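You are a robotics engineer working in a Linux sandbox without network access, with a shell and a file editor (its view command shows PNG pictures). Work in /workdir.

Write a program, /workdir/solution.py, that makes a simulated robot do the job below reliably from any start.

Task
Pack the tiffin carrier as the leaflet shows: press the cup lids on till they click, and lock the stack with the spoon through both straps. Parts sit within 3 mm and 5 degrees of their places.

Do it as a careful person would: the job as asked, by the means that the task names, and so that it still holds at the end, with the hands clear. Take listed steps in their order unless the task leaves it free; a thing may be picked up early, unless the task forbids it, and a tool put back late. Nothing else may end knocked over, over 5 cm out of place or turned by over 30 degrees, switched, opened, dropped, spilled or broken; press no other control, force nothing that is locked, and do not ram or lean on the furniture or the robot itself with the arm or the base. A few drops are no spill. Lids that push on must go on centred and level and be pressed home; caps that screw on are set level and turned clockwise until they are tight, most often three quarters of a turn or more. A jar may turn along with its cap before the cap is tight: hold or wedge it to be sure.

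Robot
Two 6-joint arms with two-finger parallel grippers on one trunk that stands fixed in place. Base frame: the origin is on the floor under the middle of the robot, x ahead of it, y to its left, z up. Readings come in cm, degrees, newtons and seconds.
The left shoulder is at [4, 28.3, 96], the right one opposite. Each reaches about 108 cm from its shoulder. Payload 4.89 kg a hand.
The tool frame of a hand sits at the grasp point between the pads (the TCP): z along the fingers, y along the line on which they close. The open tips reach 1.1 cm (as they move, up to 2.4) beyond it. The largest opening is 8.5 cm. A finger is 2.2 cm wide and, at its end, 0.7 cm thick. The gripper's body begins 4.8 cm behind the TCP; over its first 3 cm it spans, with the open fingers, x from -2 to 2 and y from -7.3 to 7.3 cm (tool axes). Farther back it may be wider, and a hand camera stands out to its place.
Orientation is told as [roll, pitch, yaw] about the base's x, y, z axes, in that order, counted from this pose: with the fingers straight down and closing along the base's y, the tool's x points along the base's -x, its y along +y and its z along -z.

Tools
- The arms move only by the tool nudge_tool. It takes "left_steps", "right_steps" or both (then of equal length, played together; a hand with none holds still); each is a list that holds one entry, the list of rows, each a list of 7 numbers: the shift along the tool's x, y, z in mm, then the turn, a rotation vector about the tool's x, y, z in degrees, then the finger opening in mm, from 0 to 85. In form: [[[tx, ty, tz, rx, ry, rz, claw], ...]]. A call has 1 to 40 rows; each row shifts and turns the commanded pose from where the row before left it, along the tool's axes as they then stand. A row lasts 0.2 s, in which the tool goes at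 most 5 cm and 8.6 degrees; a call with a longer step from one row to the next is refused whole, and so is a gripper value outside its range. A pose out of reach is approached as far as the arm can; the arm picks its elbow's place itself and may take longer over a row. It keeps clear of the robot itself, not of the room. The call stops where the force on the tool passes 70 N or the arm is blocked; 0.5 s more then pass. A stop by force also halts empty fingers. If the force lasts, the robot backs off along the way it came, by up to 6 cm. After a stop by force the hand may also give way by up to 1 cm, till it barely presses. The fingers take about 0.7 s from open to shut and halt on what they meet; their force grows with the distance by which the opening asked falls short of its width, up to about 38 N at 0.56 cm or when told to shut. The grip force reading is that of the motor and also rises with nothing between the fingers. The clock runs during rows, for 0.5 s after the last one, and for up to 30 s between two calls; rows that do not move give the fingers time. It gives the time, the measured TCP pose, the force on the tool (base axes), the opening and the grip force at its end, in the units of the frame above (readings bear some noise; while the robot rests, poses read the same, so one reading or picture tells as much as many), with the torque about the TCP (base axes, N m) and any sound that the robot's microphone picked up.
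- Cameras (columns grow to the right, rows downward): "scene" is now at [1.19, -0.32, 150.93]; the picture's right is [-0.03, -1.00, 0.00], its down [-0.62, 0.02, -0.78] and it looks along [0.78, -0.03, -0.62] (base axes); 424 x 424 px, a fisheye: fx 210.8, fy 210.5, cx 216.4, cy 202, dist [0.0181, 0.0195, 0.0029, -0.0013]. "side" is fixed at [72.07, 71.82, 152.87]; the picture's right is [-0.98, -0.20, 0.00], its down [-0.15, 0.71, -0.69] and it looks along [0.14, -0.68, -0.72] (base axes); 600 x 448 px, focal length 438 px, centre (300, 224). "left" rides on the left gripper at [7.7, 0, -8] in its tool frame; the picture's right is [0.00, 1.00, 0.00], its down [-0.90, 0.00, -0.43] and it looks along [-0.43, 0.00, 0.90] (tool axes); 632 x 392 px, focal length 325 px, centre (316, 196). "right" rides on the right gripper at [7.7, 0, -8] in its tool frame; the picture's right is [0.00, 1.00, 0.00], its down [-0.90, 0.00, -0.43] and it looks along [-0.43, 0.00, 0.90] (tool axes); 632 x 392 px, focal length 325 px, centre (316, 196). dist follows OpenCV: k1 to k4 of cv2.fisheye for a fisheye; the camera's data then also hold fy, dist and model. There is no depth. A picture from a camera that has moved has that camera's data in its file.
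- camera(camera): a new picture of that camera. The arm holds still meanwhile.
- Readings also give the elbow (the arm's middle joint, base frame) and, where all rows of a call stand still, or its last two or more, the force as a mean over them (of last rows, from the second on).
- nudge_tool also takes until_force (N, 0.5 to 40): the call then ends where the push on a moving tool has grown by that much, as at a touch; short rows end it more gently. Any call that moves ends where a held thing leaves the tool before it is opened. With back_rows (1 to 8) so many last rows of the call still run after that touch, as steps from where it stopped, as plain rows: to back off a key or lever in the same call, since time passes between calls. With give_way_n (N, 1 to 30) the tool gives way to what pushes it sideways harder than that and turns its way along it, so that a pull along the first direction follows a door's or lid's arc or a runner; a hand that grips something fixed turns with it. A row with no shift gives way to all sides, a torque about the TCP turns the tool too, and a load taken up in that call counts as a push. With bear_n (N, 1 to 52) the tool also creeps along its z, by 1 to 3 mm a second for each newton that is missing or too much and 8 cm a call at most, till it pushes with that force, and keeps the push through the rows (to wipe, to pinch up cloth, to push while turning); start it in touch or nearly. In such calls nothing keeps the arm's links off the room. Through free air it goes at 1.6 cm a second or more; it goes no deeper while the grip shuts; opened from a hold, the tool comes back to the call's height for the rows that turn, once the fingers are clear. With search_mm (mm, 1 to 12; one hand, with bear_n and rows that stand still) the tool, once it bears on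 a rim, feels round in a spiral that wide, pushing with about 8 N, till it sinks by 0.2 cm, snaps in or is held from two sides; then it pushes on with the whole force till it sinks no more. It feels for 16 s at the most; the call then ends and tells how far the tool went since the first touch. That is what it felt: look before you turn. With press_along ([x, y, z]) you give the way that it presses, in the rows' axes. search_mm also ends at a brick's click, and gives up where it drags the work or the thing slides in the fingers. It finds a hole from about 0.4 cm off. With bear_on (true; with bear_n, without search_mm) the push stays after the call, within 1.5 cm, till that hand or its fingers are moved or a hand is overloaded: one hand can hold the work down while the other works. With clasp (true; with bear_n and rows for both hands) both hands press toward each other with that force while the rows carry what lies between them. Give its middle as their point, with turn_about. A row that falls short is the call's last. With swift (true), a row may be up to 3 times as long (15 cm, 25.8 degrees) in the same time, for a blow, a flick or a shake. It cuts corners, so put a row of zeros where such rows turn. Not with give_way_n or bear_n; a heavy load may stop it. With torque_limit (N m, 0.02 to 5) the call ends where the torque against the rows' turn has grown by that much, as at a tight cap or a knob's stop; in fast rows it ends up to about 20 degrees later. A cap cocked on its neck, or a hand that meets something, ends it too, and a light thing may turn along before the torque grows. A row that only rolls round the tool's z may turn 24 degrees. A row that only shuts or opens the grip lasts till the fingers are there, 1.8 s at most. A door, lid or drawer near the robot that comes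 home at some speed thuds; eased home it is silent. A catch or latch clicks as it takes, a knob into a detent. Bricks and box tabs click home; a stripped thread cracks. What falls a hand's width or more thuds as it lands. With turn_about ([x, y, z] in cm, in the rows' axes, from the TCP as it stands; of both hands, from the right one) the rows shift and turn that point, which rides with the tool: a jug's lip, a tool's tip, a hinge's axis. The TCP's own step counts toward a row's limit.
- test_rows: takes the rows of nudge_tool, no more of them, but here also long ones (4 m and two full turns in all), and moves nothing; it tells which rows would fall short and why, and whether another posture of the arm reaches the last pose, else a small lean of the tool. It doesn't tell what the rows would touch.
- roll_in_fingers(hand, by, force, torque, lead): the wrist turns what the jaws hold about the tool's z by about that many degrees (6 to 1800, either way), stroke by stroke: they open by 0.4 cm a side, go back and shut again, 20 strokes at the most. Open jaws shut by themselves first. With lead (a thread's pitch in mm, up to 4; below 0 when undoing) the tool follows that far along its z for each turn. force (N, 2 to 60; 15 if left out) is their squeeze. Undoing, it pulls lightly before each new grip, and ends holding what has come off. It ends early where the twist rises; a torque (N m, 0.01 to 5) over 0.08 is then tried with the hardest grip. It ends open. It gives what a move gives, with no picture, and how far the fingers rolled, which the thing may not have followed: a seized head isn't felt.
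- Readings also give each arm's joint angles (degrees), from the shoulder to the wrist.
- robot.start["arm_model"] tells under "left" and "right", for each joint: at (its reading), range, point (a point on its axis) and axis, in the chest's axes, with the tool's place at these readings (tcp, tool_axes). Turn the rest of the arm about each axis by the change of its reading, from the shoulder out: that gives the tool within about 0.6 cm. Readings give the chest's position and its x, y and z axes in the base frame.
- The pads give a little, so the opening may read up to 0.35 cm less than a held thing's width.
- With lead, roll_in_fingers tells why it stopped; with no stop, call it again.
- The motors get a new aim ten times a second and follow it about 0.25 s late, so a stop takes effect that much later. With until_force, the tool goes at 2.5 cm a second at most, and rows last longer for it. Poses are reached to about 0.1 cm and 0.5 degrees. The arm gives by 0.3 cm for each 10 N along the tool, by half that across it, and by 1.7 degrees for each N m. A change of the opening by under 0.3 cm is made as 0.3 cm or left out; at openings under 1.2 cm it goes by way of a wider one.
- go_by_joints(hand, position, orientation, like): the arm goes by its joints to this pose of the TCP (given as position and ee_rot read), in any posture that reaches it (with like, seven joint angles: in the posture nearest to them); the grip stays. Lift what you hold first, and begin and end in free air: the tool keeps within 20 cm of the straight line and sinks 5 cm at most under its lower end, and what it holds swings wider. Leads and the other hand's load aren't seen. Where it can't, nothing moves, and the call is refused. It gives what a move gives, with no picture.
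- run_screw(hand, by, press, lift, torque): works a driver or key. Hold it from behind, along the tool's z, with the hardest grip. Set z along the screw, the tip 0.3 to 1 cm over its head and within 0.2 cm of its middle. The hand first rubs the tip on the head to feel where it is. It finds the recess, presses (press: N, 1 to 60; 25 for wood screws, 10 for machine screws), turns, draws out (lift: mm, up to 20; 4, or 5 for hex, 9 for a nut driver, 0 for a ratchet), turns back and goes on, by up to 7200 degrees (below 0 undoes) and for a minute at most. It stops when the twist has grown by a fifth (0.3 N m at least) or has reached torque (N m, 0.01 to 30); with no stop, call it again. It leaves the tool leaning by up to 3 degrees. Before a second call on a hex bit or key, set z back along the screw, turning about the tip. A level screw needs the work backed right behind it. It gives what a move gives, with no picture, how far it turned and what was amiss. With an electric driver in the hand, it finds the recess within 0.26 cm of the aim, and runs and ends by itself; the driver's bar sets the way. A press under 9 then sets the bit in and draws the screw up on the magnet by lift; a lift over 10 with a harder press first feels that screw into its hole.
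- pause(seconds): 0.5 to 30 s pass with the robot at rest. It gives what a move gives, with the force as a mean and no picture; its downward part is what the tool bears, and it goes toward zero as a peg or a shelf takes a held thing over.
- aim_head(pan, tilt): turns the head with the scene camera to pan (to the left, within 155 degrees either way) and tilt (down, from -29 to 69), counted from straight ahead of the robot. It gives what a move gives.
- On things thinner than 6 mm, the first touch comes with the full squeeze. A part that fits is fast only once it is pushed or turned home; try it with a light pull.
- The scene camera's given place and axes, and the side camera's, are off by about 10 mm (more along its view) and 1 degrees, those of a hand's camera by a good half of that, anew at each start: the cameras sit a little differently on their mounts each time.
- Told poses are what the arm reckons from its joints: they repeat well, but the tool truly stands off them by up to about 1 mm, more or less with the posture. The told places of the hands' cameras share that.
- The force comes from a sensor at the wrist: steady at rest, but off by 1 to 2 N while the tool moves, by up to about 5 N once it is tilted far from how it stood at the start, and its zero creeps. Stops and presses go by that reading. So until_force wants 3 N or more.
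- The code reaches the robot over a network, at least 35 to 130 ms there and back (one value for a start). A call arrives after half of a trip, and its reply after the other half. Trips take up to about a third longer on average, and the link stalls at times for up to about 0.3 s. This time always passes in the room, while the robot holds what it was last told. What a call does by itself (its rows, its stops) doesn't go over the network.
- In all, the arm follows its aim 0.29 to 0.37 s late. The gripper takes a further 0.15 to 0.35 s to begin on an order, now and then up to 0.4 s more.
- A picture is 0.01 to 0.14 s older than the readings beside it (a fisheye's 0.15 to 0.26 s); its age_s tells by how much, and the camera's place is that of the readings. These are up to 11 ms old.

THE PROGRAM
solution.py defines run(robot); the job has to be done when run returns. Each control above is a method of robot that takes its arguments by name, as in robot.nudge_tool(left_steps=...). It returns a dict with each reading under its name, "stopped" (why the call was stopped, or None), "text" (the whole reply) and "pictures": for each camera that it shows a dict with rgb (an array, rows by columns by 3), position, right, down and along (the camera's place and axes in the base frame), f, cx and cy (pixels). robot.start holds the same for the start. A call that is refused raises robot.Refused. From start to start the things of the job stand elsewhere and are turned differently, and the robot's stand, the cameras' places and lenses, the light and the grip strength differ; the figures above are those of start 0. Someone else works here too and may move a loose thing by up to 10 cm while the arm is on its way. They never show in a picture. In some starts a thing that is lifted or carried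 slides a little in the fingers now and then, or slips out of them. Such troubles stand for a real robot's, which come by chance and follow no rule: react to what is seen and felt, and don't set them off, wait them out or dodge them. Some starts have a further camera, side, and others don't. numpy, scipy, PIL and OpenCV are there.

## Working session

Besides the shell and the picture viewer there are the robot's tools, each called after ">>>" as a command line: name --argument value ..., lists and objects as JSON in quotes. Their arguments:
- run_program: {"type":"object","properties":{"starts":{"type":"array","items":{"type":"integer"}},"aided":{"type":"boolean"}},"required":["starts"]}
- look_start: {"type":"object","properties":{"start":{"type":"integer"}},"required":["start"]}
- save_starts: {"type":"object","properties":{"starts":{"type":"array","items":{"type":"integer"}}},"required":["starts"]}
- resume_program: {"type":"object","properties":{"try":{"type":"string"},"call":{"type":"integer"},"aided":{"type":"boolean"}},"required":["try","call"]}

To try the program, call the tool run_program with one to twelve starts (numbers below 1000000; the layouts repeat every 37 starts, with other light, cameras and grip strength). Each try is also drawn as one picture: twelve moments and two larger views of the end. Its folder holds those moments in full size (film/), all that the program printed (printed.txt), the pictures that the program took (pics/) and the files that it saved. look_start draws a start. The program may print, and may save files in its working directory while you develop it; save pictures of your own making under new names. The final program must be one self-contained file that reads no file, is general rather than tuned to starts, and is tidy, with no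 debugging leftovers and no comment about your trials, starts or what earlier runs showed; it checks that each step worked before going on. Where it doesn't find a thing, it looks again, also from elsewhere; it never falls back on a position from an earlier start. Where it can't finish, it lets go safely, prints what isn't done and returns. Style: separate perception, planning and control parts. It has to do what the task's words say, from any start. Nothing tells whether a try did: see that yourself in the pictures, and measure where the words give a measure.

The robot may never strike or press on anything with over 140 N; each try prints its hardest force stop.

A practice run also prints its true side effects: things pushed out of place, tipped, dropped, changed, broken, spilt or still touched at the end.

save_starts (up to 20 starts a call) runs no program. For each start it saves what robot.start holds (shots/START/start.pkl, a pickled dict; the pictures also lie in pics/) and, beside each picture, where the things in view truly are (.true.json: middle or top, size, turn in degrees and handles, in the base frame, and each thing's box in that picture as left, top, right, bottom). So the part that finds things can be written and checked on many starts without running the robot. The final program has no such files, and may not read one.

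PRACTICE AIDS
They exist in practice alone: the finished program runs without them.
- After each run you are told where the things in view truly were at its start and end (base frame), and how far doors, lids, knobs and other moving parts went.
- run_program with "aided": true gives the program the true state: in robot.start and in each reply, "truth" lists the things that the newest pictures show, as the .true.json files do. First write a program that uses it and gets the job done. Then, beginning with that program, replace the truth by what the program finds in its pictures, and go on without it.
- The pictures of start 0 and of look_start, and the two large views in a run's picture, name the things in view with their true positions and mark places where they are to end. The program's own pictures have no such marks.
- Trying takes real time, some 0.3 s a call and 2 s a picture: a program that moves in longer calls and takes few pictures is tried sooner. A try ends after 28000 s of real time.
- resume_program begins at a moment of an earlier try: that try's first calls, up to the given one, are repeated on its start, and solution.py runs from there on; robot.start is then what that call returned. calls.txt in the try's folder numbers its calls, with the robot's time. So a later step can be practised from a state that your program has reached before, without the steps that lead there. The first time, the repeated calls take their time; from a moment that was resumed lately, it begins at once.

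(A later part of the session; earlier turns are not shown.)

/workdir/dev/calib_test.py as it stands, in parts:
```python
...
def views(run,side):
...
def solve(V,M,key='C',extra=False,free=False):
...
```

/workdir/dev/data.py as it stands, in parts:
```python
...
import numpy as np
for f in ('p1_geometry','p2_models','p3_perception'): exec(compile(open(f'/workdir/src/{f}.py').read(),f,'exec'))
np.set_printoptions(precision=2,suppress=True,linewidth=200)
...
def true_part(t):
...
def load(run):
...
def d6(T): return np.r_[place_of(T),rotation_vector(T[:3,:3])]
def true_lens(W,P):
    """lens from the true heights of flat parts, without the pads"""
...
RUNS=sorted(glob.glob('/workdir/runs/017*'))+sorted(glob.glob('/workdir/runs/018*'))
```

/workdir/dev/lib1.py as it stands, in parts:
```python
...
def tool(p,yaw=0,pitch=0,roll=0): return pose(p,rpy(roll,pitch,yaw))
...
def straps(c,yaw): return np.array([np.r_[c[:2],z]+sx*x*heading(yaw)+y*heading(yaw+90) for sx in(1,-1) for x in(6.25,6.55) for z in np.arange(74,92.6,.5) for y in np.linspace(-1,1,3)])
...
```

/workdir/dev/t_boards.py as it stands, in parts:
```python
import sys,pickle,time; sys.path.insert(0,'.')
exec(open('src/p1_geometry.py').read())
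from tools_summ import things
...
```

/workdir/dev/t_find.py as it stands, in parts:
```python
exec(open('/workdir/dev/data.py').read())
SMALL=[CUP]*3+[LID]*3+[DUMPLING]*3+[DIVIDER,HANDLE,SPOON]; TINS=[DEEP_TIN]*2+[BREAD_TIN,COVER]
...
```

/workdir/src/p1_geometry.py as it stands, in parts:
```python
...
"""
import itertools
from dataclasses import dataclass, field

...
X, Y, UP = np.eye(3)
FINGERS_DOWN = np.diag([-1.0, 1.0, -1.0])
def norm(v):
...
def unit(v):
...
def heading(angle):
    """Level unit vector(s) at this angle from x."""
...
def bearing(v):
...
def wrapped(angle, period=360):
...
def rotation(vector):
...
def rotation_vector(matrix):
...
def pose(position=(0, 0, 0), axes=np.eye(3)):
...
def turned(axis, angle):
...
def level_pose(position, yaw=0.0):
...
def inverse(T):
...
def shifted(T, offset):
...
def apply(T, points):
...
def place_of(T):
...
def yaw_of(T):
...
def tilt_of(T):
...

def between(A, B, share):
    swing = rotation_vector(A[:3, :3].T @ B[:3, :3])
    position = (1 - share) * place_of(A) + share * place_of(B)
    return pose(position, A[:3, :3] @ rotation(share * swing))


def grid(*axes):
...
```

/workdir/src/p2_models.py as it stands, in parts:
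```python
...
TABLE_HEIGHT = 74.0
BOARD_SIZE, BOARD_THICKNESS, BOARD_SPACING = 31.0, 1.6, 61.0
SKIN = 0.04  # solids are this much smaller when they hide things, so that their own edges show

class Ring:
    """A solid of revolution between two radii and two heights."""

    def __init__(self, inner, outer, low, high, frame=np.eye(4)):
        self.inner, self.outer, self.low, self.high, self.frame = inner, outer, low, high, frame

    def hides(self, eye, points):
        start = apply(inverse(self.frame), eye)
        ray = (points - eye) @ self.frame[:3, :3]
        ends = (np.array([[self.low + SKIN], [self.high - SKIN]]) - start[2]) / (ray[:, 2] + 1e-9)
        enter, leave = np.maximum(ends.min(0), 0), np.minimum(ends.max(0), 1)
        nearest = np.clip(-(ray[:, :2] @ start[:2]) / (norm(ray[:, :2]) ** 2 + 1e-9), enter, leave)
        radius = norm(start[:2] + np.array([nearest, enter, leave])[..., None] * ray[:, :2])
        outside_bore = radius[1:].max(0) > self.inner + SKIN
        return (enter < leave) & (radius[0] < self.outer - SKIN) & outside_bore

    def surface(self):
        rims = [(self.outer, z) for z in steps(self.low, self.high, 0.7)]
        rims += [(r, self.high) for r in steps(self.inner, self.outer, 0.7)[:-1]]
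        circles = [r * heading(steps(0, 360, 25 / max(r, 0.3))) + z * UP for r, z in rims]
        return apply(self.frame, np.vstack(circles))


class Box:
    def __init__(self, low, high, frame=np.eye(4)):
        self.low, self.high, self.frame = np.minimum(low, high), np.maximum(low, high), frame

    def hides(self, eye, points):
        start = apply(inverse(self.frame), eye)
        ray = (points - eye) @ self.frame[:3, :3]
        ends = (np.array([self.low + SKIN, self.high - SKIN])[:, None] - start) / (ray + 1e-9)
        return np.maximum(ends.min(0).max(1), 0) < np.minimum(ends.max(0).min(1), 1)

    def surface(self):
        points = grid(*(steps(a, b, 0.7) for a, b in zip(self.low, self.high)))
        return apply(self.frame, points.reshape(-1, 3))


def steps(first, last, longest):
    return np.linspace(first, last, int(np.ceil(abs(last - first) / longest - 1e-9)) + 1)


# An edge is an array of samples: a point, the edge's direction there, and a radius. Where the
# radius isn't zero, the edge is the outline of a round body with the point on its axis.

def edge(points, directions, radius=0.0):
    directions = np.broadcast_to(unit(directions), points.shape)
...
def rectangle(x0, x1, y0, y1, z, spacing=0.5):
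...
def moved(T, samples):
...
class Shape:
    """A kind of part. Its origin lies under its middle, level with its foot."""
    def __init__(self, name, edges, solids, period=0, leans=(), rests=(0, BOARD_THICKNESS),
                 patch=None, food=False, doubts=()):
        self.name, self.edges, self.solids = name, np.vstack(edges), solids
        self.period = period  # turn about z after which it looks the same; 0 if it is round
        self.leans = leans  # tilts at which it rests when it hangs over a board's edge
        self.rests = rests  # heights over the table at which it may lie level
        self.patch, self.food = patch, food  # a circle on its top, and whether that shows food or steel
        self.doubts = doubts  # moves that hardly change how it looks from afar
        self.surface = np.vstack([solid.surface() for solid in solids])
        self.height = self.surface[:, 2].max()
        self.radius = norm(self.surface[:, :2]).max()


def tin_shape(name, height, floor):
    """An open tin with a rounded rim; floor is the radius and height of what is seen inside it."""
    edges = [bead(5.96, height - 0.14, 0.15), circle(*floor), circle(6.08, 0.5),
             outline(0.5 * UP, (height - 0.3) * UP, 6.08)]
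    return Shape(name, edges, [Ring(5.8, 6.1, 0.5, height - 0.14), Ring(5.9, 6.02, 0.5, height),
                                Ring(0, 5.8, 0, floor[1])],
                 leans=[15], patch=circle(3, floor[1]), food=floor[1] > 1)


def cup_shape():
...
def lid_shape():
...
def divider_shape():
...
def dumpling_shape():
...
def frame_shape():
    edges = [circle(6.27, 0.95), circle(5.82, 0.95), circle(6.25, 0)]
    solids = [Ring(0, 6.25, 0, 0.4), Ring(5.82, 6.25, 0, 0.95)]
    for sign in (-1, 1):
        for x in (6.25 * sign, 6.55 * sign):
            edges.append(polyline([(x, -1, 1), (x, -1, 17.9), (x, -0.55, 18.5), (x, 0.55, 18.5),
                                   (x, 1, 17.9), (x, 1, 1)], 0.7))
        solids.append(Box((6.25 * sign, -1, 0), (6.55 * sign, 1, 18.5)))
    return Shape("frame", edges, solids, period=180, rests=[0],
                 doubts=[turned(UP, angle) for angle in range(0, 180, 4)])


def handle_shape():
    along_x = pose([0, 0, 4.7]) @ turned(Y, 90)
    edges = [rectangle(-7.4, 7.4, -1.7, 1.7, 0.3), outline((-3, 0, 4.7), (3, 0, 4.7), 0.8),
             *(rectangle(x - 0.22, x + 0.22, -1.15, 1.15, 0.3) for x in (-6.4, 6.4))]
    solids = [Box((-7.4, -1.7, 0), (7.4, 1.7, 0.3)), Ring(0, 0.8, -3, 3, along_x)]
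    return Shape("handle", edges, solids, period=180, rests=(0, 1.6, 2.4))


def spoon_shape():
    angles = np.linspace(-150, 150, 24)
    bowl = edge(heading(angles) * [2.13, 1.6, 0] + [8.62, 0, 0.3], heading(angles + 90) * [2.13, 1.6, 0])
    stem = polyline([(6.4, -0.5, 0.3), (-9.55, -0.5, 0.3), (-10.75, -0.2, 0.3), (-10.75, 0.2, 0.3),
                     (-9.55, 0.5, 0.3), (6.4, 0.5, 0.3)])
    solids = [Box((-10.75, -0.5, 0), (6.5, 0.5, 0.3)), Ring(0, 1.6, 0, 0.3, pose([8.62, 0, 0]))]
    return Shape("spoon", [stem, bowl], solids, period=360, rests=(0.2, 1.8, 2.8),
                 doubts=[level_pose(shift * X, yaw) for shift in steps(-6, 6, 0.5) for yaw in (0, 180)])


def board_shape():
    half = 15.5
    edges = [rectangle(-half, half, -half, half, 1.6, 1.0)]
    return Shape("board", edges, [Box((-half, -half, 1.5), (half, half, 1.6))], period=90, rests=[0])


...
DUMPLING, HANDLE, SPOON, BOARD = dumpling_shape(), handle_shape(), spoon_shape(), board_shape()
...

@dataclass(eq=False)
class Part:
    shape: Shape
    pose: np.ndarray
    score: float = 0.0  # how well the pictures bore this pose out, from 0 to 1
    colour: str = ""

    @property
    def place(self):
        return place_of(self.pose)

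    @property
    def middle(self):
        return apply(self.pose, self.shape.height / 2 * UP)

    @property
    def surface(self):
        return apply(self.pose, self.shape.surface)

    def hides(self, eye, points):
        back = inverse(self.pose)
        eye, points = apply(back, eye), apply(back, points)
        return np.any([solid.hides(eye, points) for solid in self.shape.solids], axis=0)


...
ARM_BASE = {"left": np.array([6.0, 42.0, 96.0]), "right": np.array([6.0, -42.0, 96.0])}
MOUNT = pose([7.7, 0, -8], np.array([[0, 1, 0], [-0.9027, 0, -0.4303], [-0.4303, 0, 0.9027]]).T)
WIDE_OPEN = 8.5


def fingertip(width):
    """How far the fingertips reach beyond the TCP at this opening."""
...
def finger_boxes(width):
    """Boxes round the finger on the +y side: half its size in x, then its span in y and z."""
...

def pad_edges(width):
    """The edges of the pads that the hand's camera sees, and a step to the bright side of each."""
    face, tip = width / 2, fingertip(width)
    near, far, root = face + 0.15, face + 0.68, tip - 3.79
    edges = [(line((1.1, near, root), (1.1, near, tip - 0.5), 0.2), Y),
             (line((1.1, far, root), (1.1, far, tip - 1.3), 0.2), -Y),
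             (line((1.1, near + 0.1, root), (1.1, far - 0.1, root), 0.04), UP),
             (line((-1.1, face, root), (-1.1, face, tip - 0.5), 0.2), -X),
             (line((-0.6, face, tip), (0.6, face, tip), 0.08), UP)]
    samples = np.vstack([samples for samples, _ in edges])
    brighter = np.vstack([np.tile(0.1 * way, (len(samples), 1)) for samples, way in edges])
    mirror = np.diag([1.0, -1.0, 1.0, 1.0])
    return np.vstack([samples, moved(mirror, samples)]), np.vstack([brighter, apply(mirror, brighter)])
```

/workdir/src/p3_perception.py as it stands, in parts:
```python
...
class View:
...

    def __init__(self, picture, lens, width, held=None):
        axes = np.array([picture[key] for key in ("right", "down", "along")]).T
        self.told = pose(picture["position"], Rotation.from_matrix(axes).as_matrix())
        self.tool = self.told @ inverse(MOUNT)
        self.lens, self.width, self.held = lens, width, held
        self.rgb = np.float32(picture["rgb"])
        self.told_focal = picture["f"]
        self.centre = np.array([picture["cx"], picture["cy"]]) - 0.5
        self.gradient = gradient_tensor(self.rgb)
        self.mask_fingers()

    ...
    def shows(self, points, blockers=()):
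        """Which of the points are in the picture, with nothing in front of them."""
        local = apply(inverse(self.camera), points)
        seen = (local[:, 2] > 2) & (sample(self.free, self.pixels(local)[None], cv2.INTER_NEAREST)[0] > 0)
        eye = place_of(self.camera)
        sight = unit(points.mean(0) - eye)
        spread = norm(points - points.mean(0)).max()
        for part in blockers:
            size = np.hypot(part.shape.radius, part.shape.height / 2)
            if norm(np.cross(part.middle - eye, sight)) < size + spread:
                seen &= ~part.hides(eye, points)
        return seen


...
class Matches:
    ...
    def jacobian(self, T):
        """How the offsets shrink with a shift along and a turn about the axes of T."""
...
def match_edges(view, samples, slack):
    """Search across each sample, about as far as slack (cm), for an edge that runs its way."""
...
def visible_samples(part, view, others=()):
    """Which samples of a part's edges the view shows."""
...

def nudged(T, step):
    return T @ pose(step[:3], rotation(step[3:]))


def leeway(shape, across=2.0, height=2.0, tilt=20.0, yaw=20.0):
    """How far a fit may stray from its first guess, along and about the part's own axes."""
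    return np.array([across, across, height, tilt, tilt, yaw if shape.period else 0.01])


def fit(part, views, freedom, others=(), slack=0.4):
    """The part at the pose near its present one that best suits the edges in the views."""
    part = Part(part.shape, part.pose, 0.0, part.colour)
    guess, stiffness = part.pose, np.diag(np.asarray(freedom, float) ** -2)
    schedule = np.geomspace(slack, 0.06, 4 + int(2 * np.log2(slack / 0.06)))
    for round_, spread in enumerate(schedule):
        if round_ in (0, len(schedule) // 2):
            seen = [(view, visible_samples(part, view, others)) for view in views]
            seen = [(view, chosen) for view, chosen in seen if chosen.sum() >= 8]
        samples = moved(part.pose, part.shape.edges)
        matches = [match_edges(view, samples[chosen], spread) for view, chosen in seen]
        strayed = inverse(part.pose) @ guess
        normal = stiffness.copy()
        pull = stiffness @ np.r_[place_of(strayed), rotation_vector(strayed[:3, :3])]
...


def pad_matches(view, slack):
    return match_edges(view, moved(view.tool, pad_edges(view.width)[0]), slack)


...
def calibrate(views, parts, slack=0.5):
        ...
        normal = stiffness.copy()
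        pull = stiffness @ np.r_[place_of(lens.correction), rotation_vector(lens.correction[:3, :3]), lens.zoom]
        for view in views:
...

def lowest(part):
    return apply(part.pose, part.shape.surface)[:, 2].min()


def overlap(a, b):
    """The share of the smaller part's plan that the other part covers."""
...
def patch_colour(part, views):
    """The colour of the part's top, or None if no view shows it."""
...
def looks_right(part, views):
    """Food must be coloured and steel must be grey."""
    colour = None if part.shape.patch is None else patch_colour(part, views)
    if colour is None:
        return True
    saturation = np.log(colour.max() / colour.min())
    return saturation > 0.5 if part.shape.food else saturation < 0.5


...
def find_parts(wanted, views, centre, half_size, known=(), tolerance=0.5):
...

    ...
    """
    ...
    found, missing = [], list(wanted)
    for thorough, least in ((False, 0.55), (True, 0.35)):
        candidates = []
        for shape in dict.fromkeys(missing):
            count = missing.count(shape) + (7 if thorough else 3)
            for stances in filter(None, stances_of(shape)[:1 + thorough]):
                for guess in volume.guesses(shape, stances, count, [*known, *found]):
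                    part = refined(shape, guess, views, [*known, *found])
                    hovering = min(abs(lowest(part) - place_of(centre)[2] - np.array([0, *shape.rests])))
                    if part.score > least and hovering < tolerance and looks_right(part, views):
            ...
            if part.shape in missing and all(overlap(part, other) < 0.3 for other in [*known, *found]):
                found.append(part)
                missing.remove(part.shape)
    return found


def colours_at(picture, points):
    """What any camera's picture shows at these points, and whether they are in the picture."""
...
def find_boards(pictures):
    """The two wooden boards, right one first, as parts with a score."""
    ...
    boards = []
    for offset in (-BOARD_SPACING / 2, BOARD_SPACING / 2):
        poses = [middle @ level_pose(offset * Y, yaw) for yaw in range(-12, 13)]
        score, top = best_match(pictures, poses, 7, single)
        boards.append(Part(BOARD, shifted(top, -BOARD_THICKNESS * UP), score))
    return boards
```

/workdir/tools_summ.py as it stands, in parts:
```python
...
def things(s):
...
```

View /workdir/pics/b.png

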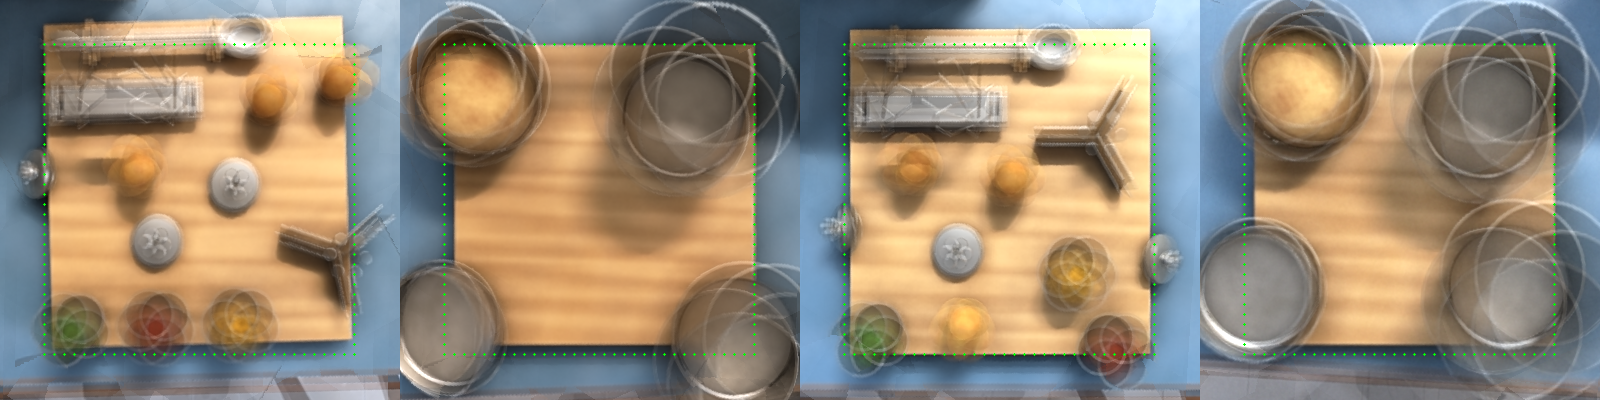

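```bash
cd /workdir; python3 - <<'E'
s=open('src/p2_models.py').read()
a=s.index('def board_shape():'); b=s.index('@dataclass(eq=False)')
s=s[:a]+'''def board_shape(depth, width):
    x, y = depth / 2, width / 2
    board = Shape("board", [rectangle(-x, x, -y, y, BOARD_THICKNESS, 1.0)],
                  [Box((-x, -y, 1.5), (x, y, BOARD_THICKNESS))], period=180, rests=[0])
    board.surface = rectangle(-x, x, -y, y, BOARD_THICKNESS)[:, :3]
    return board


def joined(name, base, top, seat, **options):
    """The shape of base with top fixed to it at the pose seat."""
    solids = [replace(solid, frame=seat @ solid.frame) for solid in top.solids]
    return Shape(name, [base.edges, moved(seat, top.edges)], [*base.solids, *solids], **options)


FRAME, CUP, LID, DIVIDER = frame_shape(), cup_shape(), lid_shape(), divider_shape()
DUMPLING, HANDLE, SPOON = dumpling_shape(), handle_shape(), spoon_shape()
DEEP_TIN = tin_shape("deep tin", 6.0, (5.7, 0.45))
BREAD_TIN = tin_shape("flatbread tin", 3.6, (5.56, 1.1))
COVER = tin_shape("cover", 2.0, (5.7, 0.45))
LID_SEAT = pose(2.55 * UP)
CLOSED_CUP = joined("closed cup", CUP, LID, LID_SEAT)
BOARDS = board_shape(32.4, 30), board_shape(30, 30)


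'''+s[b:]
s=s.replace('''class Ring:
    """A solid of revolution between two radii and two heights."""

    def __init__(self, inner, outer, low, high, frame=np.eye(4)):
        self.inner, self.outer, self.low, self.high, self.frame = inner, outer, low, high, frame
''','''@dataclass
class Ring:
    """A solid of revolution between two radii and two heights."""
    inner: float
    outer: float
    low: float
    high: float
    frame: np.ndarray = field(default_factory=pose)
''')
s=s.replace('''class Box:
    def __init__(self, low, high, frame=np.eye(4)):
        self.low, self.high, self.frame = np.minimum(low, high), np.maximum(low, high), frame
''','''@dataclass
class Box:
    low: tuple
    high: tuple
    frame: np.ndarray = field(default_factory=pose)
''')
s=s.replace("ends = (np.array([self.low + SKIN, self.high - SKIN])[:, None] - start) / (ray + 1e-9)","ends = (np.add([[self.low], [self.high]], [[[SKIN]], [[-SKIN]]]) - start) / (ray + 1e-9)")
s=s.replace("solids.append(Box((6.25 * sign, -1, 0), (6.55 * sign, 1, 18.5)))","solids.append(Box((6.4 * sign - 0.15, -1, 0), (6.4 * sign + 0.15, 1, 18.5)))")
s=s.replace('''        return apply(self.frame, np.vstack(circles))
''','''        return apply(self.frame, np.vstack(circles))

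    def distance(self, points):
        local = apply(inverse(self.frame), points)
        radius, height = norm(local[:, :2]), local[:, 2]
        sideways = np.maximum(radius - self.outer, (self.inner or -np.inf) - radius)
        return signed_length(np.column_stack([sideways, np.maximum(self.low - height, height - self.high)]))
''')
s=s.replace('''        return apply(self.frame, points.reshape(-1, 3))
''','''        return apply(self.frame, points.reshape(-1, 3))

    def distance(self, points):
        local = apply(inverse(self.frame), points)
        return signed_length(np.maximum(self.low - local, local - self.high))


def signed_length(excess):
    """Distance from a box, given how far beyond its faces a point is; below 0 inside."""
    return norm(np.maximum(excess, 0)) + np.minimum(excess.max(-1), 0)
''')
s=s.replace('''def pad_edges(width):''','''def hand_boxes(width):
    """Low and high corners of boxes round the +y half of the hand, with its camera and wrist."""
    body = [((-3, 0, -10), (3, 3.8, -5.2)), ((-3.8, 0, -22), (3.8, 2.2, -9)),
            ((-2.2, 0, -22), (2.2, 3.8, -9)), ((-3.1, 0, -22), (3.1, 3.1, -9)),
            ((6.6, 0, -12), (9.5, 1.5, -8.8)), ((3, 0, -13.2), (7, 1, -10.5)),
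            ((-5.5, 0, -12.5), (-3, 1.65, -8.6))]
    return np.moveaxis(np.array(finger_boxes(width) + body, float), 1, 0)


@dataclass
class Posture:
    reach: float  # from the shoulder to the forearm's end
    roll: float  # of the last joint
    swing: float  # of the first joint
    wrist: np.ndarray  # middles of balls that enclose the wrist and the forearm's end

    @property
    def possible(self):
        return self.reach < LONGEST_REACH and abs(self.roll) < WIDEST_ROLL


def posture(side, tool):
    """How the arm stands, elbow up, with its tool at this pose."""
    offset = 13.4 if side == "right" else -13.4
    wrist = place_of(tool) - 24.2 * tool[:3, 2]
    outward = wrist - ARM_BASE[side]
    swing = bearing(outward) - np.degrees(np.arcsin(np.clip(offset / norm(outward[:2]), -1, 1)))
    across = heading(swing + 90)
    link = unit(np.cross(tool[:3, 2], across))
    forearm_end = wrist - 10 * link - offset * across
    roll = np.degrees(np.arctan2(tool[:3, 1] @ link, -tool[:3, 0] @ link))
    balls = np.array([wrist, wrist - 10 * link, forearm_end])
    return Posture(norm(forearm_end - ARM_BASE[side]), roll, swing, balls)


def pad_edges(width):''')
s=s.replace("WIDE_OPEN = 8.5\n","WIDE_OPEN = 8.5\nLONGEST_REACH, WIDEST_ROLL, WRIST_RADIUS = 79.3, 168, 7.0\n")
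open('src/p2_models.py','w').write(s)
s=open('src/p1_geometry.py').read()
s=s.replace("dataclass, field","dataclass, field, replace")
open('src/p1_geometry.py','w').write(s)
s=open('src/p3_perception.py').read()
s=s.replace("    for offset in (-BOARD_SPACING / 2, BOARD_SPACING / 2):","    for shape, offset in zip(BOARDS, (-BOARD_SPACING / 2, BOARD_SPACING / 2)):").replace("Part(BOARD, shifted","Part(shape, shifted")
open('src/p3_perception.py','w').write(s)
E
cat > /tmp/b.py <<'E'
exec(open('/workdir/dev/data.py').read())
for run in RUNS:
    log,V,P=load(run); B=find_boards([p for k,p in log[0][2]['pictures'].items() if k!='side'])
    allv=sorted(V['left']+V['right'],key=lambda v:v.index); o=[]; N=[]
    for W in V.values():
        if W: true_lens(W,P)
    for W,b in zip((allv[:8],allv[8:16]),B):
        nb=fit(b,W,leeway(b.shape,height=.01,tilt=.01),P,slack=2.); N.append(nb); o.append(f'{b.score:.2f} {nb.score:.2f} {d6(inverse(b.pose)@nb.pose)[[0,1,5]]}')
    sp=[p for p in P if p.shape is SPOON][0]
    print(run[18:],*o,d6(inverse(N[0].pose)@N[1].pose)[[0,1,5]],d6(inverse(N[0].pose)@sp.pose)[[0,1,5]], np.sort([np.log(c[0]/c[1]) for c in [patch_colour(p,allv[:8]) for p in P if p.shape is CUP]]))
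E
python3 /tmp/b.py
```

```text
start0 0.38 0.74 [ 1.47  0.03 -0.97] 0.30 0.65 [-0.43 -1.73  2.22] [ 0.02 58.29 -1.81] [ 13.85   3.47 -90.03] [-0.14  0.33  0.65]
start1 0.42 0.48 [0.33 0.66 0.76] 0.30 0.47 [ 1.19  0.27 -1.37] [ 0.67 59.6  -6.14] [ 13.77   3.7  -90.76] [-0.19  0.36  0.73]
start22 0.42 0.48 [ 0.74 -0.04  0.14] 0.36 0.59 [-0.23  0.8   1.1 ] [-0.84 56.85  0.96] [ 14.57   3.61 -90.14] [-0.15  0.38  0.76]
start10 0.48 0.78 [ 0.46 -1.01 -2.93] 0.33 0.79 [0.62 0.49 0.78] [-0.77 60.47  0.72] [ 13.85   3.47 -90.07] [-0.15  0.35  0.66]
start11 0.56 0.47 [ 0.74  0.92 -0.05] 0.37 0.83 [ 1.41  0.86 -3.01] [ 0.62 60.02  0.05] [ 14.56   3.59 -89.95] [-0.18  0.31  0.66]
start12 0.49 0.77 [ 0.12 -0.55  0.24] 0.40 0.65 [0.57 0.07 0.55] [ 0.61 58.59 -0.7 ] [ 13.83   3.44 -90.24] [-0.13  0.35  0.69]
start18 0.43 0.38 [-0.21 -0.97  1.2 ] 0.42 0.81 [ 0.42  0.04 -0.98] [ 2.86 60.01 -0.19] [ 16.52   3.49 -90.2 ] [-0.16  0.4   0.81]
start2 0.48 0.79 [ 1.4  -0.02 -0.02] 0.39 0.83 [0.6  0.7  0.37] [-0.81 60.72  0.39] [ 13.9    3.52 -89.98] [-0.19  0.31  0.72]
start21 0.49 0.67 [ 1.44 -0.01 -0.01] 0.38 0.78 [-0.64  0.42  3.57] [-1.05 63.42  1.59] [ 13.86   3.61 -89.99] [-0.15  0.34  0.71]
start3 0.46 0.76 [ 0.43  0.41 -1.77] 0.39 0.80 [0.51 0.08 0.06] [-0.7  59.6  -2.17] [ 13.8    3.48 -90.23] [-0.12  0.43  0.74]
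start4 0.44 0.45 [0.6  0.16 1.2 ] 0.45 0.76 [ 0.47  0.99 -1.31] [ 1.99 56.79 -2.51] [ 15.69   3.38 -90.2 ] [-0.18  0.37  0.79]
start5 0.42 0.78 [0.46 0.39 0.28] 0.38 0.65 [0.35 0.42 2.04] [-0.79 63.04  1.76] [ 13.76   3.64 -90.28] [-0.17  0.36  0.74]
start6 0.33 0.58 [-0.32 -0.8  -0.33] 0.18 0.66 [ 0.4   2.88 -2.28] [ 1.43 61.69 -0.95] [ 15.65   3.53 -89.67] [-0.1   0.39  0.82]
start7 0.49 0.81 [0.62 0.05 0.17] 0.41 0.69 [0.29 0.09 0.43] [-2.15 61.01  3.26] [ 13.69   3.51 -90.17] [-0.24  0.29  0.72]
start8 0.43 0.76 [ 0.45 -0.    1.03] 0.48 0.74 [0.32 0.33 0.2 ] [-0.11 60.33 -0.84] [ 13.83   3.6  -90.03] [-0.17  0.15  0.71]
```

```bash
cd /workdir; python3 - <<'E'
s=open('src/p2_models.py').read()
s=s.replace('''period=180, rests=[0])
    board.surface''','''period=180, rests=[0],
                  doubts=[pose(shift * way) for shift in steps(-3, 3, 0.4) for way in (X, Y)])
    board.surface''')
s=s.replace('''    colour: str = ""
''','''    redness: float = 0.0  # of a cup's relish
''')
s=s.replace('''patch=None, food=False, doubts=()):''','''patch=None, food=False, doubts=(), least_score=0.35):''')
s=s.replace('''        self.surface = np.vstack([solid''','''        self.least_score = least_score  # that a find must have to be believed
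        self.surface = np.vstack([solid''')
s=s.replace("food=floor[1] > 1)","food=floor[1] > 1, least_score=0.45)")
s=s.replace("range(0, 180, 4)])","range(0, 180, 4)], least_score=0.42)")
s=s.replace("rests=(0, 1.6, 2.4))","rests=(0, 1.6, 2.4), least_score=0.5)")
s=s.replace("rests=(0.2, 1.8, 2.8),\n","rests=(0.2, 1.8, 2.8), least_score=0.58,\n")
s=s.replace("def hand_boxes(width):","@functools.cache\ndef hand_boxes(width):")
open('src/p2_models.py','w').write(s)
s=open('src/p1_geometry.py').read()
s=s.replace("import itertools\n","import functools\nimport itertools\n")
open('src/p1_geometry.py','w').write(s)
s=open('src/p3_perception.py').read()
a=s.index('def fit(part, views'); b=s.index('def pad_matches')
s=s[:a]+'''def fit(part, views, freedom, others=(), slack=0.4, pivot=np.eye(4)):
    """The part at the pose near its present one that best suits the edges in the views.

    The freedom counts along and about the axes of pivot, a pose in the part's own frame.
    """
    part = replace(part)
    guess, stiffness = part.pose @ pivot, np.diag(np.asarray(freedom, float) ** -2)
    schedule = np.geomspace(slack, 0.06, 4 + int(2 * np.log2(slack / 0.06)))
    for round_, spread in enumerate(schedule):
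        if round_ in (0, len(schedule) // 2):
            seen = [(view, visible_samples(part, view, others)) for view in views]
            seen = [(view, chosen) for view, chosen in seen if chosen.sum() >= 8]
        samples, here = moved(part.pose, part.shape.edges), part.pose @ pivot
        matches = [match_edges(view, samples[chosen], spread) for view, chosen in seen]
        normal, pull = stiffness.copy(), stiffness @ step_of(inverse(here) @ guess)
        for match in matches:
            J = match.jacobian(here)
            weighted = J.T * match.weights * max(1.0, spread / 0.1) ** 2
            normal += weighted @ J
            pull += weighted @ match.offsets
        part.pose = nudged(here, np.linalg.solve(normal, pull)) @ inverse(pivot)
    count = sum(len(match.quality) for match in matches)
    part.score = sum(match.quality.sum() for match in matches) / (count + 10)
    return part


'''+s[b:]
s=s.replace('''def nudged(T, step):
    return T @ pose(step[:3], rotation(step[3:]))


''','')
s=s.replace("np.r_[place_of(lens.correction), rotation_vector(lens.correction[:3, :3]), lens.zoom]","np.append(step_of(lens.correction), lens.zoom)")
s=s.replace("def __init__(self, picture, lens, width, held=None):","def __init__(self, picture, lens, width):").replace("        self.lens, self.width, self.held = lens, width, held\n","        self.lens, self.width = lens, width\n        self.held = None  # the part between the fingers, which hides what is behind it\n")
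s=s.replace("    for thorough, least in ((False, 0.55), (True, 0.35)):","    for thorough in (False, True):")
s=s.replace("            count = missing.count(shape) + (7 if thorough else 3)\n","            count = missing.count(shape) + (7 if thorough else 3)\n            least = shape.least_score if thorough else max(shape.least_score, 0.55)\n")
s=s.replace('''                found.append(part)
                missing.remove(part.shape)
''','''                found.append(part)
                missing.remove(part.shape)
    for cup in (part for part in found if part.shape is CUP):
        red, green, _ = patch_colour(cup, views)
        cup.redness = np.log(red / green)
''')
s=s.replace('''    colour = None if part.shape.patch is None else patch_colour(part, views)
    if colour is None:
        return True
''','''    if part.shape.patch is None:
        return True
    colour = patch_colour(part, views)
    if colour is None:
        return False
''')
s=s.replace('''def lowest(part):
    return apply(part.pose, part.shape.surface)[:, 2].min()


''','').replace("abs(lowest(part) - place_of","abs(part.surface[:, 2].min() - place_of")
open('src/p3_perception.py','w').write(s)
s=open('src/p1_geometry.py').read()
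s=s.replace('''def between(A, B, share):''','''def nudged(T, step):
    """T after a shift along and a turn about its own axes, given as six numbers."""
    return T @ pose(step[:3], rotation(step[3:]))


def step_of(T):
    return np.append(place_of(T), rotation_vector(T[:3, :3]))


def between(A, B, share):''')
open('src/p1_geometry.py','w').write(s)
E
cat > src/p4_planning.py <<'E'


# ======================================================================================
# Planning
# ======================================================================================

@dataclass(eq=False)
class Step:
    """A step of the leaflet. The seat is in the frame's axes, whose x runs through both straps."""
    name: str
    shape: Shape
    seat: np.ndarray
    colour: int = 0  # of a cup: its rank among the three, from green over yellow to red


def around(radius, angle, height):
    return pose(radius * heading(angle) + height * UP)


FIRST_TIN = Step("first deep tin", DEEP_TIN, pose(0.4 * UP))
CUPS = [Step(f"{name} relish", CUP, around(3.1, angle, 0.9), colour)
        for name, angle, colour in (("green", 90, 0), ("red", 210, 2), ("yellow", 330, 1))]
SECOND_TIN = Step("second deep tin", DEEP_TIN, pose(5.9 * UP))
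SNACKS = [Step("divider", DIVIDER, pose(6.4 * UP)),
          *(Step(f"dumpling {n + 1}", DUMPLING, around(3.3, 30 + 120 * n, 6.4)) for n in range(3))]
TOPS = [Step("flatbread tin", BREAD_TIN, pose(11.4 * UP)), Step("cover", COVER, pose(14.5 * UP)),
        Step("handle", HANDLE, pose(16.5 * UP))]
LOCK = Step("spoon", SPOON, pose([2.27, 0, 16.9]))
SMALL_PARTS = [*[CUP, LID, DUMPLING] * 3, DIVIDER, HANDLE, SPOON]
TINS = [DEEP_TIN, DEEP_TIN, BREAD_TIN, COVER]


@dataclass
class Grip:
    """How a kind of part is held."""
    tips: tuple  # where the fingertips go, in the part's frame
    width: float  # of what lies between the pads
    opening: float  # of the fingers on their way to the part
    release: float  # and on their way from it
    leans: tuple  # of the hand, about the line on which the fingers close
    sways: tuple = (0,)  # of the hand, out of that line
    yaws: tuple = (0,)
    spins: tuple = tuple(range(0, 360, 10))  # turns about the part's axis that give as good a hold
    squeeze: float = 0.0  # the opening that is asked for to hold it

    def styles(self):
        """The tool's poses in the part's frame, before any spin."""
        for yaw, sway, lean in itertools.product(self.yaws, self.sways, self.leans):
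            tips = np.add(self.tips, 0.6 * abs(np.sin(np.radians(lean))) * UP)
            axes = turned(X, sway) @ turned(Y, lean) @ pose(axes=FINGERS_DOWN)
            yield level_pose(tips, yaw) @ axes @ pose(-fingertip(self.width) * UP)


def either_way(*angles):
    return tuple(sorted({sign * angle for angle in angles for sign in (1, -1)}))


def wall_grip(height):
    return Grip((5.93, 0, height), 0.4, 2.6, 1.6, either_way(0, 12), yaws=(90, 270))


GRIPS = {
    FRAME: Grip((6.4, 0, 16), 0.3, 3.0, 2.5, either_way(0, 15, 30), yaws=(90, 270), spins=(0, 180)),
    DEEP_TIN: wall_grip(3.5), BREAD_TIN: wall_grip(2.1), COVER: wall_grip(1.0),
    CUP: Grip((0, 0, 1.6), 4.7, 6.4, 5.4, either_way(0, 8, 14, 20, 28)),
    LID: Grip((0, 0, 1.05), 1.4, 3.4, 2.2, either_way(0, 8, 14, 20, 28)),
    CLOSED_CUP: Grip((0, 0, 3.6), 1.4, 2.6, 2.2, either_way(0, 8, 14, 20)),
    DIVIDER: Grip((0, 0, 2.25), 1.25, 3.2, 2.2, either_way(0, 8, 16, 25)),
    DUMPLING: Grip((0, 0, 0.95), 3.8, 5.8, 4.6, either_way(0, 10, 18, 26, 34), squeeze=3.72),
    HANDLE: Grip((0, 0, 3.7), 1.6, 3.6, 3.0, (0,), sways=either_way(0, 12, 24), spins=(0, 180)),
    SPOON: Grip((4.1, 0, -0.6), 1.0, 2.6, 2.0, (-30,), sways=either_way(0, 6, 12, 18, 24, 30), yaws=(180,),
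                spins=(0,)),
}
NEAR = 3.5  # the last stretch to a part or to its seat runs along the part's axis
TIGHT, AMPLE, TRANSIT = 0.15, 1.2, 2.5  # clearances: the least, enough for work, enough for speed


class Scene:
    """Where everything is."""

    def __init__(self, boards):
        self.boards = boards
        self.loose = []
        self.stack = None  # the frame, with the tins that are in it
        self.packed = {}  # the parts that lie open in the stack, by their step

    @property
    def table(self):
        """A pose on the table top, midway between the boards, with y from the right one to the left."""
        right, left = (board.place for board in self.boards)
        return level_pose((right + left) / 2, bearing(left - right) - 90)

    def parts(self, without=None):
        everything = [*self.loose, *filter(None, [self.stack]), *self.packed.values()]
        return [part for part in everything if part is not without]

    def move_stack(self, new_pose):
        change = new_pose @ inverse(self.stack.pose)
        for part in (self.stack, *self.packed.values()):
            part.pose = change @ part.pose

    def in_stack(self, point):
        return self.stack is not None and norm((point - self.stack.place)[:2]) < 7

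    def ground(self, points):
        """The height of the table or of a board under each point."""
        heights = np.full(len(points), TABLE_HEIGHT)
        for board in self.boards:
            local = apply(inverse(board.pose), points)
            heights += BOARD_THICKNESS * (abs(local[:, :2]) < board.shape.surface[:, :2].max(0)).all(1)
        return heights

    def leaflet(self):
        """Points on a wall in front of the leaflet, which leans back from behind the boards."""
        sheet = grid([0.0], steps(-30, 30, 1.5), steps(0, 33, 1.5)).reshape(-1, 3)
        return apply(self.table @ pose(BOARD_SIZE / 2 * X) @ turned(Y, 28), sheet)


class Space:
    """The room that one hand has, with what it holds, among the things of the scene."""

    def __init__(self, scene, side, without=None):
        self.scene, self.side = scene, side
        surfaces = [part.surface for part in (*scene.boards, *scene.parts(without))]
        self.points = np.vstack([*surfaces, scene.leaflet()])
        frame_known = any(part.shape.height >= FRAME.height for part in scene.parts())
        self.headroom = 0.0 if frame_known or without else FRAME.height

    def clearance(self, tool, width, held=None):
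        low, high = hand_boxes(round(width, 1))
        local = apply(inverse(tool), self.points)
        local[:, 1] = abs(local[:, 1])
        near = local[((local > low.min(0) - TRANSIT) & (local < high.max(0) + TRANSIT)).all(1)]
        gaps = [signed_length(np.maximum(low[:, None] - near, near - high[:, None])).min(initial=TRANSIT)]
        balls = posture(self.side, tool).wrist
        tall = self.points[self.points[:, 2] > balls[:, 2].min() - WRIST_RADIUS - TRANSIT]
        gaps.append(norm(tall - balls[:, None]).min(initial=np.inf) - WRIST_RADIUS)
        outermost = apply(tool, hand_corners(round(width, 1)))
        if held:
            carried = tool @ held.pose
            local = apply(inverse(carried), self.points)
            near = local[norm(local - held.shape.height / 2 * UP) < held.shape.size + TRANSIT]
            gaps += [solid.distance(near).min(initial=TRANSIT) for solid in held.shape.solids]
            outermost = np.vstack([outermost, apply(carried, held.shape.surface[::3])])
        return min(*gaps, (outermost[:, 2] - self.scene.ground(outermost)).min() - self.headroom)

    def least_clearance(self, corners, width, held=None, spacing=1.5, give_up=-np.inf):
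        """The clearance along a path, or minus infinity if the arm can't follow it."""
        least = np.inf
        for tool in reversed(path_through(self.side, corners, spacing, 4 * spacing)):
            if not posture(self.side, tool).possible:
                return -np.inf
            least = min(least, self.clearance(tool, width, held))
            if least < give_up:
                break
        return least

    def merit(self, way, width):
        """How good a way to or from a part is: clear of things, and away from the arm's limits."""
        arm = posture(self.side, way[0])
        clearance = self.least_clearance(way, width, give_up=TIGHT)
        if clearance < TIGHT:
            return -np.inf
        return min(clearance, AMPLE) - 0.1 * (arm.roll / 180) ** 2 - 0.02 * max(0, arm.reach - 75)


def path_through(side, corners, stride, turn):
    """Tool poses along straight legs. The hand turns about the vertical, the way its wrist allows."""
    poses = [corners[0]]
    for A, B in zip(corners, corners[1:]):
        a, b = posture(side, A), posture(side, B)
        *_, z, w = Rotation.from_matrix(B[:3, :3] @ A[:3, :3].T).as_quat()
        expected = (b.swing - a.swing) - (b.roll - a.roll)
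        twist = expected + wrapped(2 * np.degrees(np.arctan2(z, w)) - expected)
        untwisted = pose(place_of(B), rotation(-twist * UP) @ B[:3, :3])
        tilting = norm(step_of(inverse(A) @ untwisted)[3:])
        longest = max(norm(place_of(B) - place_of(A)) / stride, np.hypot(twist, tilting) / turn, 1e-3)
        for share in steps(0, 1, 1 / longest)[1:]:
            T = between(A, untwisted, share)
            poses.append(pose(place_of(T), rotation(share * twist * UP) @ T[:3, :3]))
    return poses


def within_reach(side, tool):
    inward = unit((ARM_BASE[side] - place_of(tool)) * [1, 1, 0])
    for pull in range(30):
        if posture(side, shifted(tool, pull * inward)).reach < LONGEST_REACH - 0.3:
            break
    return shifted(tool, pull * inward)


def plan_route(space, start, goal, width, held):
    """Corners of a path that goes up, across at the lowest clear height, and down; or None."""
    ends = [place_of(start)[2], place_of(goal)[2]]
    needed = [min(space.clearance(tool, width, held), AMPLE) - 0.3 for tool in (start, goal)]
    for height in np.arange(min(ends), TABLE_HEIGHT + 50, 2.5):
        tops = [within_reach(space.side, shifted(tool, (height - z) * UP)) if height > z + 0.5 else tool
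                for tool, z in zip((start, goal), ends)]
        legs = (tops, TRANSIT - 0.3), ([start, tops[0]], needed[0]), ([tops[1], goal], needed[1])
        if all(space.least_clearance(leg, width, held, 2.0, least) >= least for leg, least in legs):
            return [tops[0], tops[1], goal]
    return None


def plan_view(space, target, distance, roll):
    """A tool pose from which the camera sees the target, from this distance or a little more."""
    outward = bearing(target - ARM_BASE[space.side])
    hand = pose(axes=FINGERS_DOWN)
    hand = turned(UP, posture(space.side, shifted(hand, target)).swing - roll) @ hand
    for farther, swing in itertools.product(range(0, 16, 2), range(0, 60, 3)):
        centred = shifted(hand, -apply(hand @ MOUNT, (distance + farther) * UP))
        tool = pose(target) @ turned(heading(outward - 90), swing) @ centred
        arm = posture(space.side, tool)
        if arm.possible and arm.reach < LONGEST_REACH - 0.5 and space.clearance(tool, WIDE_OPEN) >= TRANSIT:
            return tool
    return None


def way_to(scene, shape, target, grasp):
    """Tool poses for a part at the target pose: in free air, near, and at the part."""
    inside = scene.in_stack(place_of(target))
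    rise = max(TABLE_HEIGHT + FRAME.height + 1.5 - place_of(target)[2], NEAR + 1) if inside else 9
    near = target @ pose(NEAR * UP) @ grasp
    if inside and shape.radius > 3:
        outer = shifted(near, (rise - NEAR) * UP)
    else:
        outer = near @ pose((NEAR - rise) / abs(grasp[2, 2]) * UP)
    return [outer, near, target @ grasp]


@dataclass
class Transfer:
    side: str
    grasp: np.ndarray  # the tool in the part's frame
    turn: float  # of the part on its seat, by which it doesn't look any different
    merit: float


def turns_of(shape):
    return range(0, 360, shape.period or 10)


def plan_transfer(scene, sides, part, target, grip=None):
    """The best way for one of the arms to take the part and to put it at the target; or None."""
    grip, plans = grip or GRIPS[part.shape], []
    for side in sorted(sides, key=lambda side: norm(part.place - ARM_BASE[side])):
        space = Space(scene, side, without=part)
        for style in grip.styles():
            def merits(where, width):
                ways = {spin: way_to(scene, part.shape, where, turned(UP, spin) @ style) for spin in grip.spins}
                return {spin: space.merit(way, width) for spin, way in ways.items()}

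            puts = merits(target, grip.release)
            if max(puts.values()) > -np.inf:
                slant = 0.01 * (180 - tilt_of(style))
                for (spin, take), turn in itertools.product(merits(part.pose, grip.opening).items(),
                                                            turns_of(part.shape)):
                    put = puts.get((spin + turn) % 360, -np.inf)
                    merit = min(take, put) + 0.2 * (take + put) - slant
                    plans.append(Transfer(side, turned(UP, spin) @ style, turn, merit))
        if any(plan.merit > 0 for plan in plans):
            break
    return max((plan for plan in plans if plan.merit > -np.inf), key=lambda plan: plan.merit, default=None)


def plan_turn(scene, side, held, target):
    """The best turn on its seat for a part that is already held; or None."""
    space, grasp = Space(scene, side, without=held), inverse(held.pose)
    merits = {turn: space.merit(way_to(scene, held.shape, target @ turned(UP, turn), grasp),
                                GRIPS[held.shape].release) for turn in turns_of(held.shape)}
    return max((turn for turn in merits if merits[turn] > -np.inf), key=merits.get, default=None)


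def free_spots(scene, part, depths, offsets):
    """Places for the part on level ground, in rows and columns of the table; the roomiest first."""
    others = np.vstack([other.surface[::3, :2] for other in scene.parts(without=part)])
    rim = (part.shape.radius + 1) * heading(np.arange(0, 360, 30))
    ranked = []
    for depth, offset in itertools.product(depths, offsets):
        spot = apply(scene.table, [depth, offset, 0])
        ground = scene.ground(spot + rim)
        room = norm(others - spot[:2]).min(initial=np.inf) - part.shape.radius
        if np.ptp(ground) == 0 and room > 1:
            spot[2] = ground[0]
            ranked.append((min(room, 5) - 0.3 * depth - 0.05 * abs(offset), spot))
    return [spot for _, spot in sorted(ranked, key=lambda entry: -entry[0])]


def misfit(part, seat):
    """How far a part is off its seat, as a share of what is allowed."""
    error = inverse(seat) @ part.pose
    yaw = abs(wrapped(yaw_of(error), part.shape.period)) if part.shape.period else 0
    raised = abs(place_of(error)[2]) + part.shape.radius * np.sin(np.radians(min(tilt_of(error), 90)))
    return max(norm(place_of(error)[:2]) / 0.3, raised / 0.5, tilt_of(error) / 5, yaw / 5)
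E
python3 - <<'E'
s=open('/workdir/src/p2_models.py').read()
s=s.replace('''@dataclass
class Posture:''','''@functools.cache
def hand_corners(width):
    half = np.vstack([grid(*zip(low, high)).reshape(-1, 3) for low, high in zip(*hand_boxes(width))])
    return np.vstack([half, half * [1, -1, 1]])


@dataclass
class Posture:''')
s=s.replace('''        self.radius = norm(self.surface[:, :2]).max()
''','''        self.radius = norm(self.surface[:, :2]).max()
        self.size = np.hypot(self.radius, self.height / 2)
''')
open('/workdir/src/p2_models.py','w').write(s)
s=open('/workdir/src/p3_perception.py').read()
s=s.replace('''            size = np.hypot(part.shape.radius, part.shape.height / 2)
''','').replace("< size + spread","< part.shape.size + spread")
open('/workdir/src/p3_perception.py','w').write(s)
E
sed -i "s/'p3_perception'): exec/'p3_perception','p4_planning'): exec/" dev/data.py
cat > dev/t_plan.py <<'E'
exec(open('/workdir/dev/data.py').read())
import json
from tools_summ import things
def true_scene(s):
    d=pickle.load(open(f'/workdir/shots/{s}/start.pkl','rb')); B=find_boards([p for k,p in d['pictures'].items() if k!='side'])
    P=[true_part(t) for t in things(s)]; sp=[p for p in P if p.shape is SPOON][0]
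    B[0].pose=level_pose([*(sp.pose@turned(UP,90)@pose([-13.83,-3.5,0]))[:2,3],74],yaw_of(sp.pose)+90)
    sc=Scene(B); sc.loose=P
    for p in P:
        if 10<p.tilt<70:
            b=min(B,key=lambda b:norm(b.place-p.centre)); l=apply(inverse(b.pose),p.centre)[:2]; k=np.argmax(abs(l)/b.shape.surface[:,:2].max(0))
            out=b.pose[:3,k]*np.sign(l[k]); p.pose=pose(p.centre)@turned(np.cross(UP,out),p.tilt)@pose(-p.centre)@p.pose
            p.pose=shifted(p.pose,(74-p.surface[:,2].min())*UP)
    return sc
def say(name,plan,t):
    return f'{name[:5]}:'+('NONE' if plan is None else f'{plan.side[0]}{180-tilt_of(plan.grasp):.0f}/{plan.merit:.1f}')
if __name__=='__main__':
  for s in map(int,sys.argv[1:]):
    sc=true_scene(s); o=[]; t=time.time(); sides=['right'] if s==1 else ['left','right']
    fr=[p for p in sc.loose if p.shape is FRAME][0]
    spot=free_spots(sc,fr,steps(-9,1,1),steps(-7,7,1))[0]; tg=level_pose(spot,yaw_of(sc.table)-90)
    o.append(str(np.round(spot[:2]))+say('frame',plan_transfer(sc,sides,fr,tg),t)); sc.loose.remove(fr); fr.pose=tg; sc.stack=fr
    lids=[Step('lid',LID,c.seat@LID_SEAT) for c in CUPS]
    for st in [FIRST_TIN,*CUPS,*lids,SECOND_TIN,*SNACKS,*TOPS,LOCK]:
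        c=[p for p in sc.loose if p.shape is st.shape]
        if not c: continue
        p=min(c,key=lambda p:p.tilt); tg=sc.stack.pose@st.seat
        if st is LOCK: tg=tg@pose([8,0,0])
        o.append(('*' if 10<p.tilt<70 else '')+say(st.shape.name,plan_transfer(sc,sides,p,tg),t)); sc.loose.remove(p); p.pose=tg
        if st.shape.radius>6: sc.stack.shape=joined('stack',sc.stack.shape,p.shape,st.seat); sc.packed={}
        else: sc.packed[st]=p
    print(s,*o,f'{time.time()-t:.0f}s',flush=True)
E
export OMP_NUM_THREADS=1; (python3 dev/t_plan.py 0 4 > /tmp/a0 2>&1 & python3 dev/t_plan.py 1 7 > /tmp/a1 2>&1; wait); cat /tmp/a0 /tmp/a1
```

```text
0 [81. -6.]frame:r0/1.6 deep :l0/1.6 cup:NONE cup:NONE cup:NONE lid:r0/0.9 lid:r8/0.8 deep :l12/1.5 divid:r8/1.5 dumpl:NONE dumpl:NONE dumpl:NONE flatb:l0/1.6 cover:l0/1.1 handl:r12/1.5 spoon:NONE 26s
4 [70. -7.]frame:r0/1.6 deep :l0/1.7 cup:NONE cup:NONE cup:NONE lid:r0/1.0 *lid:r8/0.8 deep :l0/1.7 divid:r0/1.7 dumpl:NONE dumpl:NONE dumpl:NONE flatb:l0/1.7 *cover:l0/1.2 handl:r0/1.6 spoon:r30/0.3 39s
1 [ 55. -44.]frame:r0/1.7 deep :r0/1.7 cup:NONE cup:NONE cup:NONE lid:r0/0.9 lid:r8/0.8 deep :r0/1.7 divid:r0/1.7 dumpl:NONE dumpl:NONE dumpl:NONE flatb:r0/1.6 cover:r0/1.2 handl:r0/1.6 spoon:r30/0.3 26s
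7 [69. -3.]frame:r0/1.6 deep :l0/1.7 cup:NONE cup:NONE cup:NONE lid:r0/1.0 *lid:NONE deep :l0/1.7 divid:r0/1.7 dumpl:NONE dumpl:NONE dumpl:NONE flatb:l0/1.7 cover:l0/1.2 handl:r0/1.6 spoon:r30/0.3 45s
```

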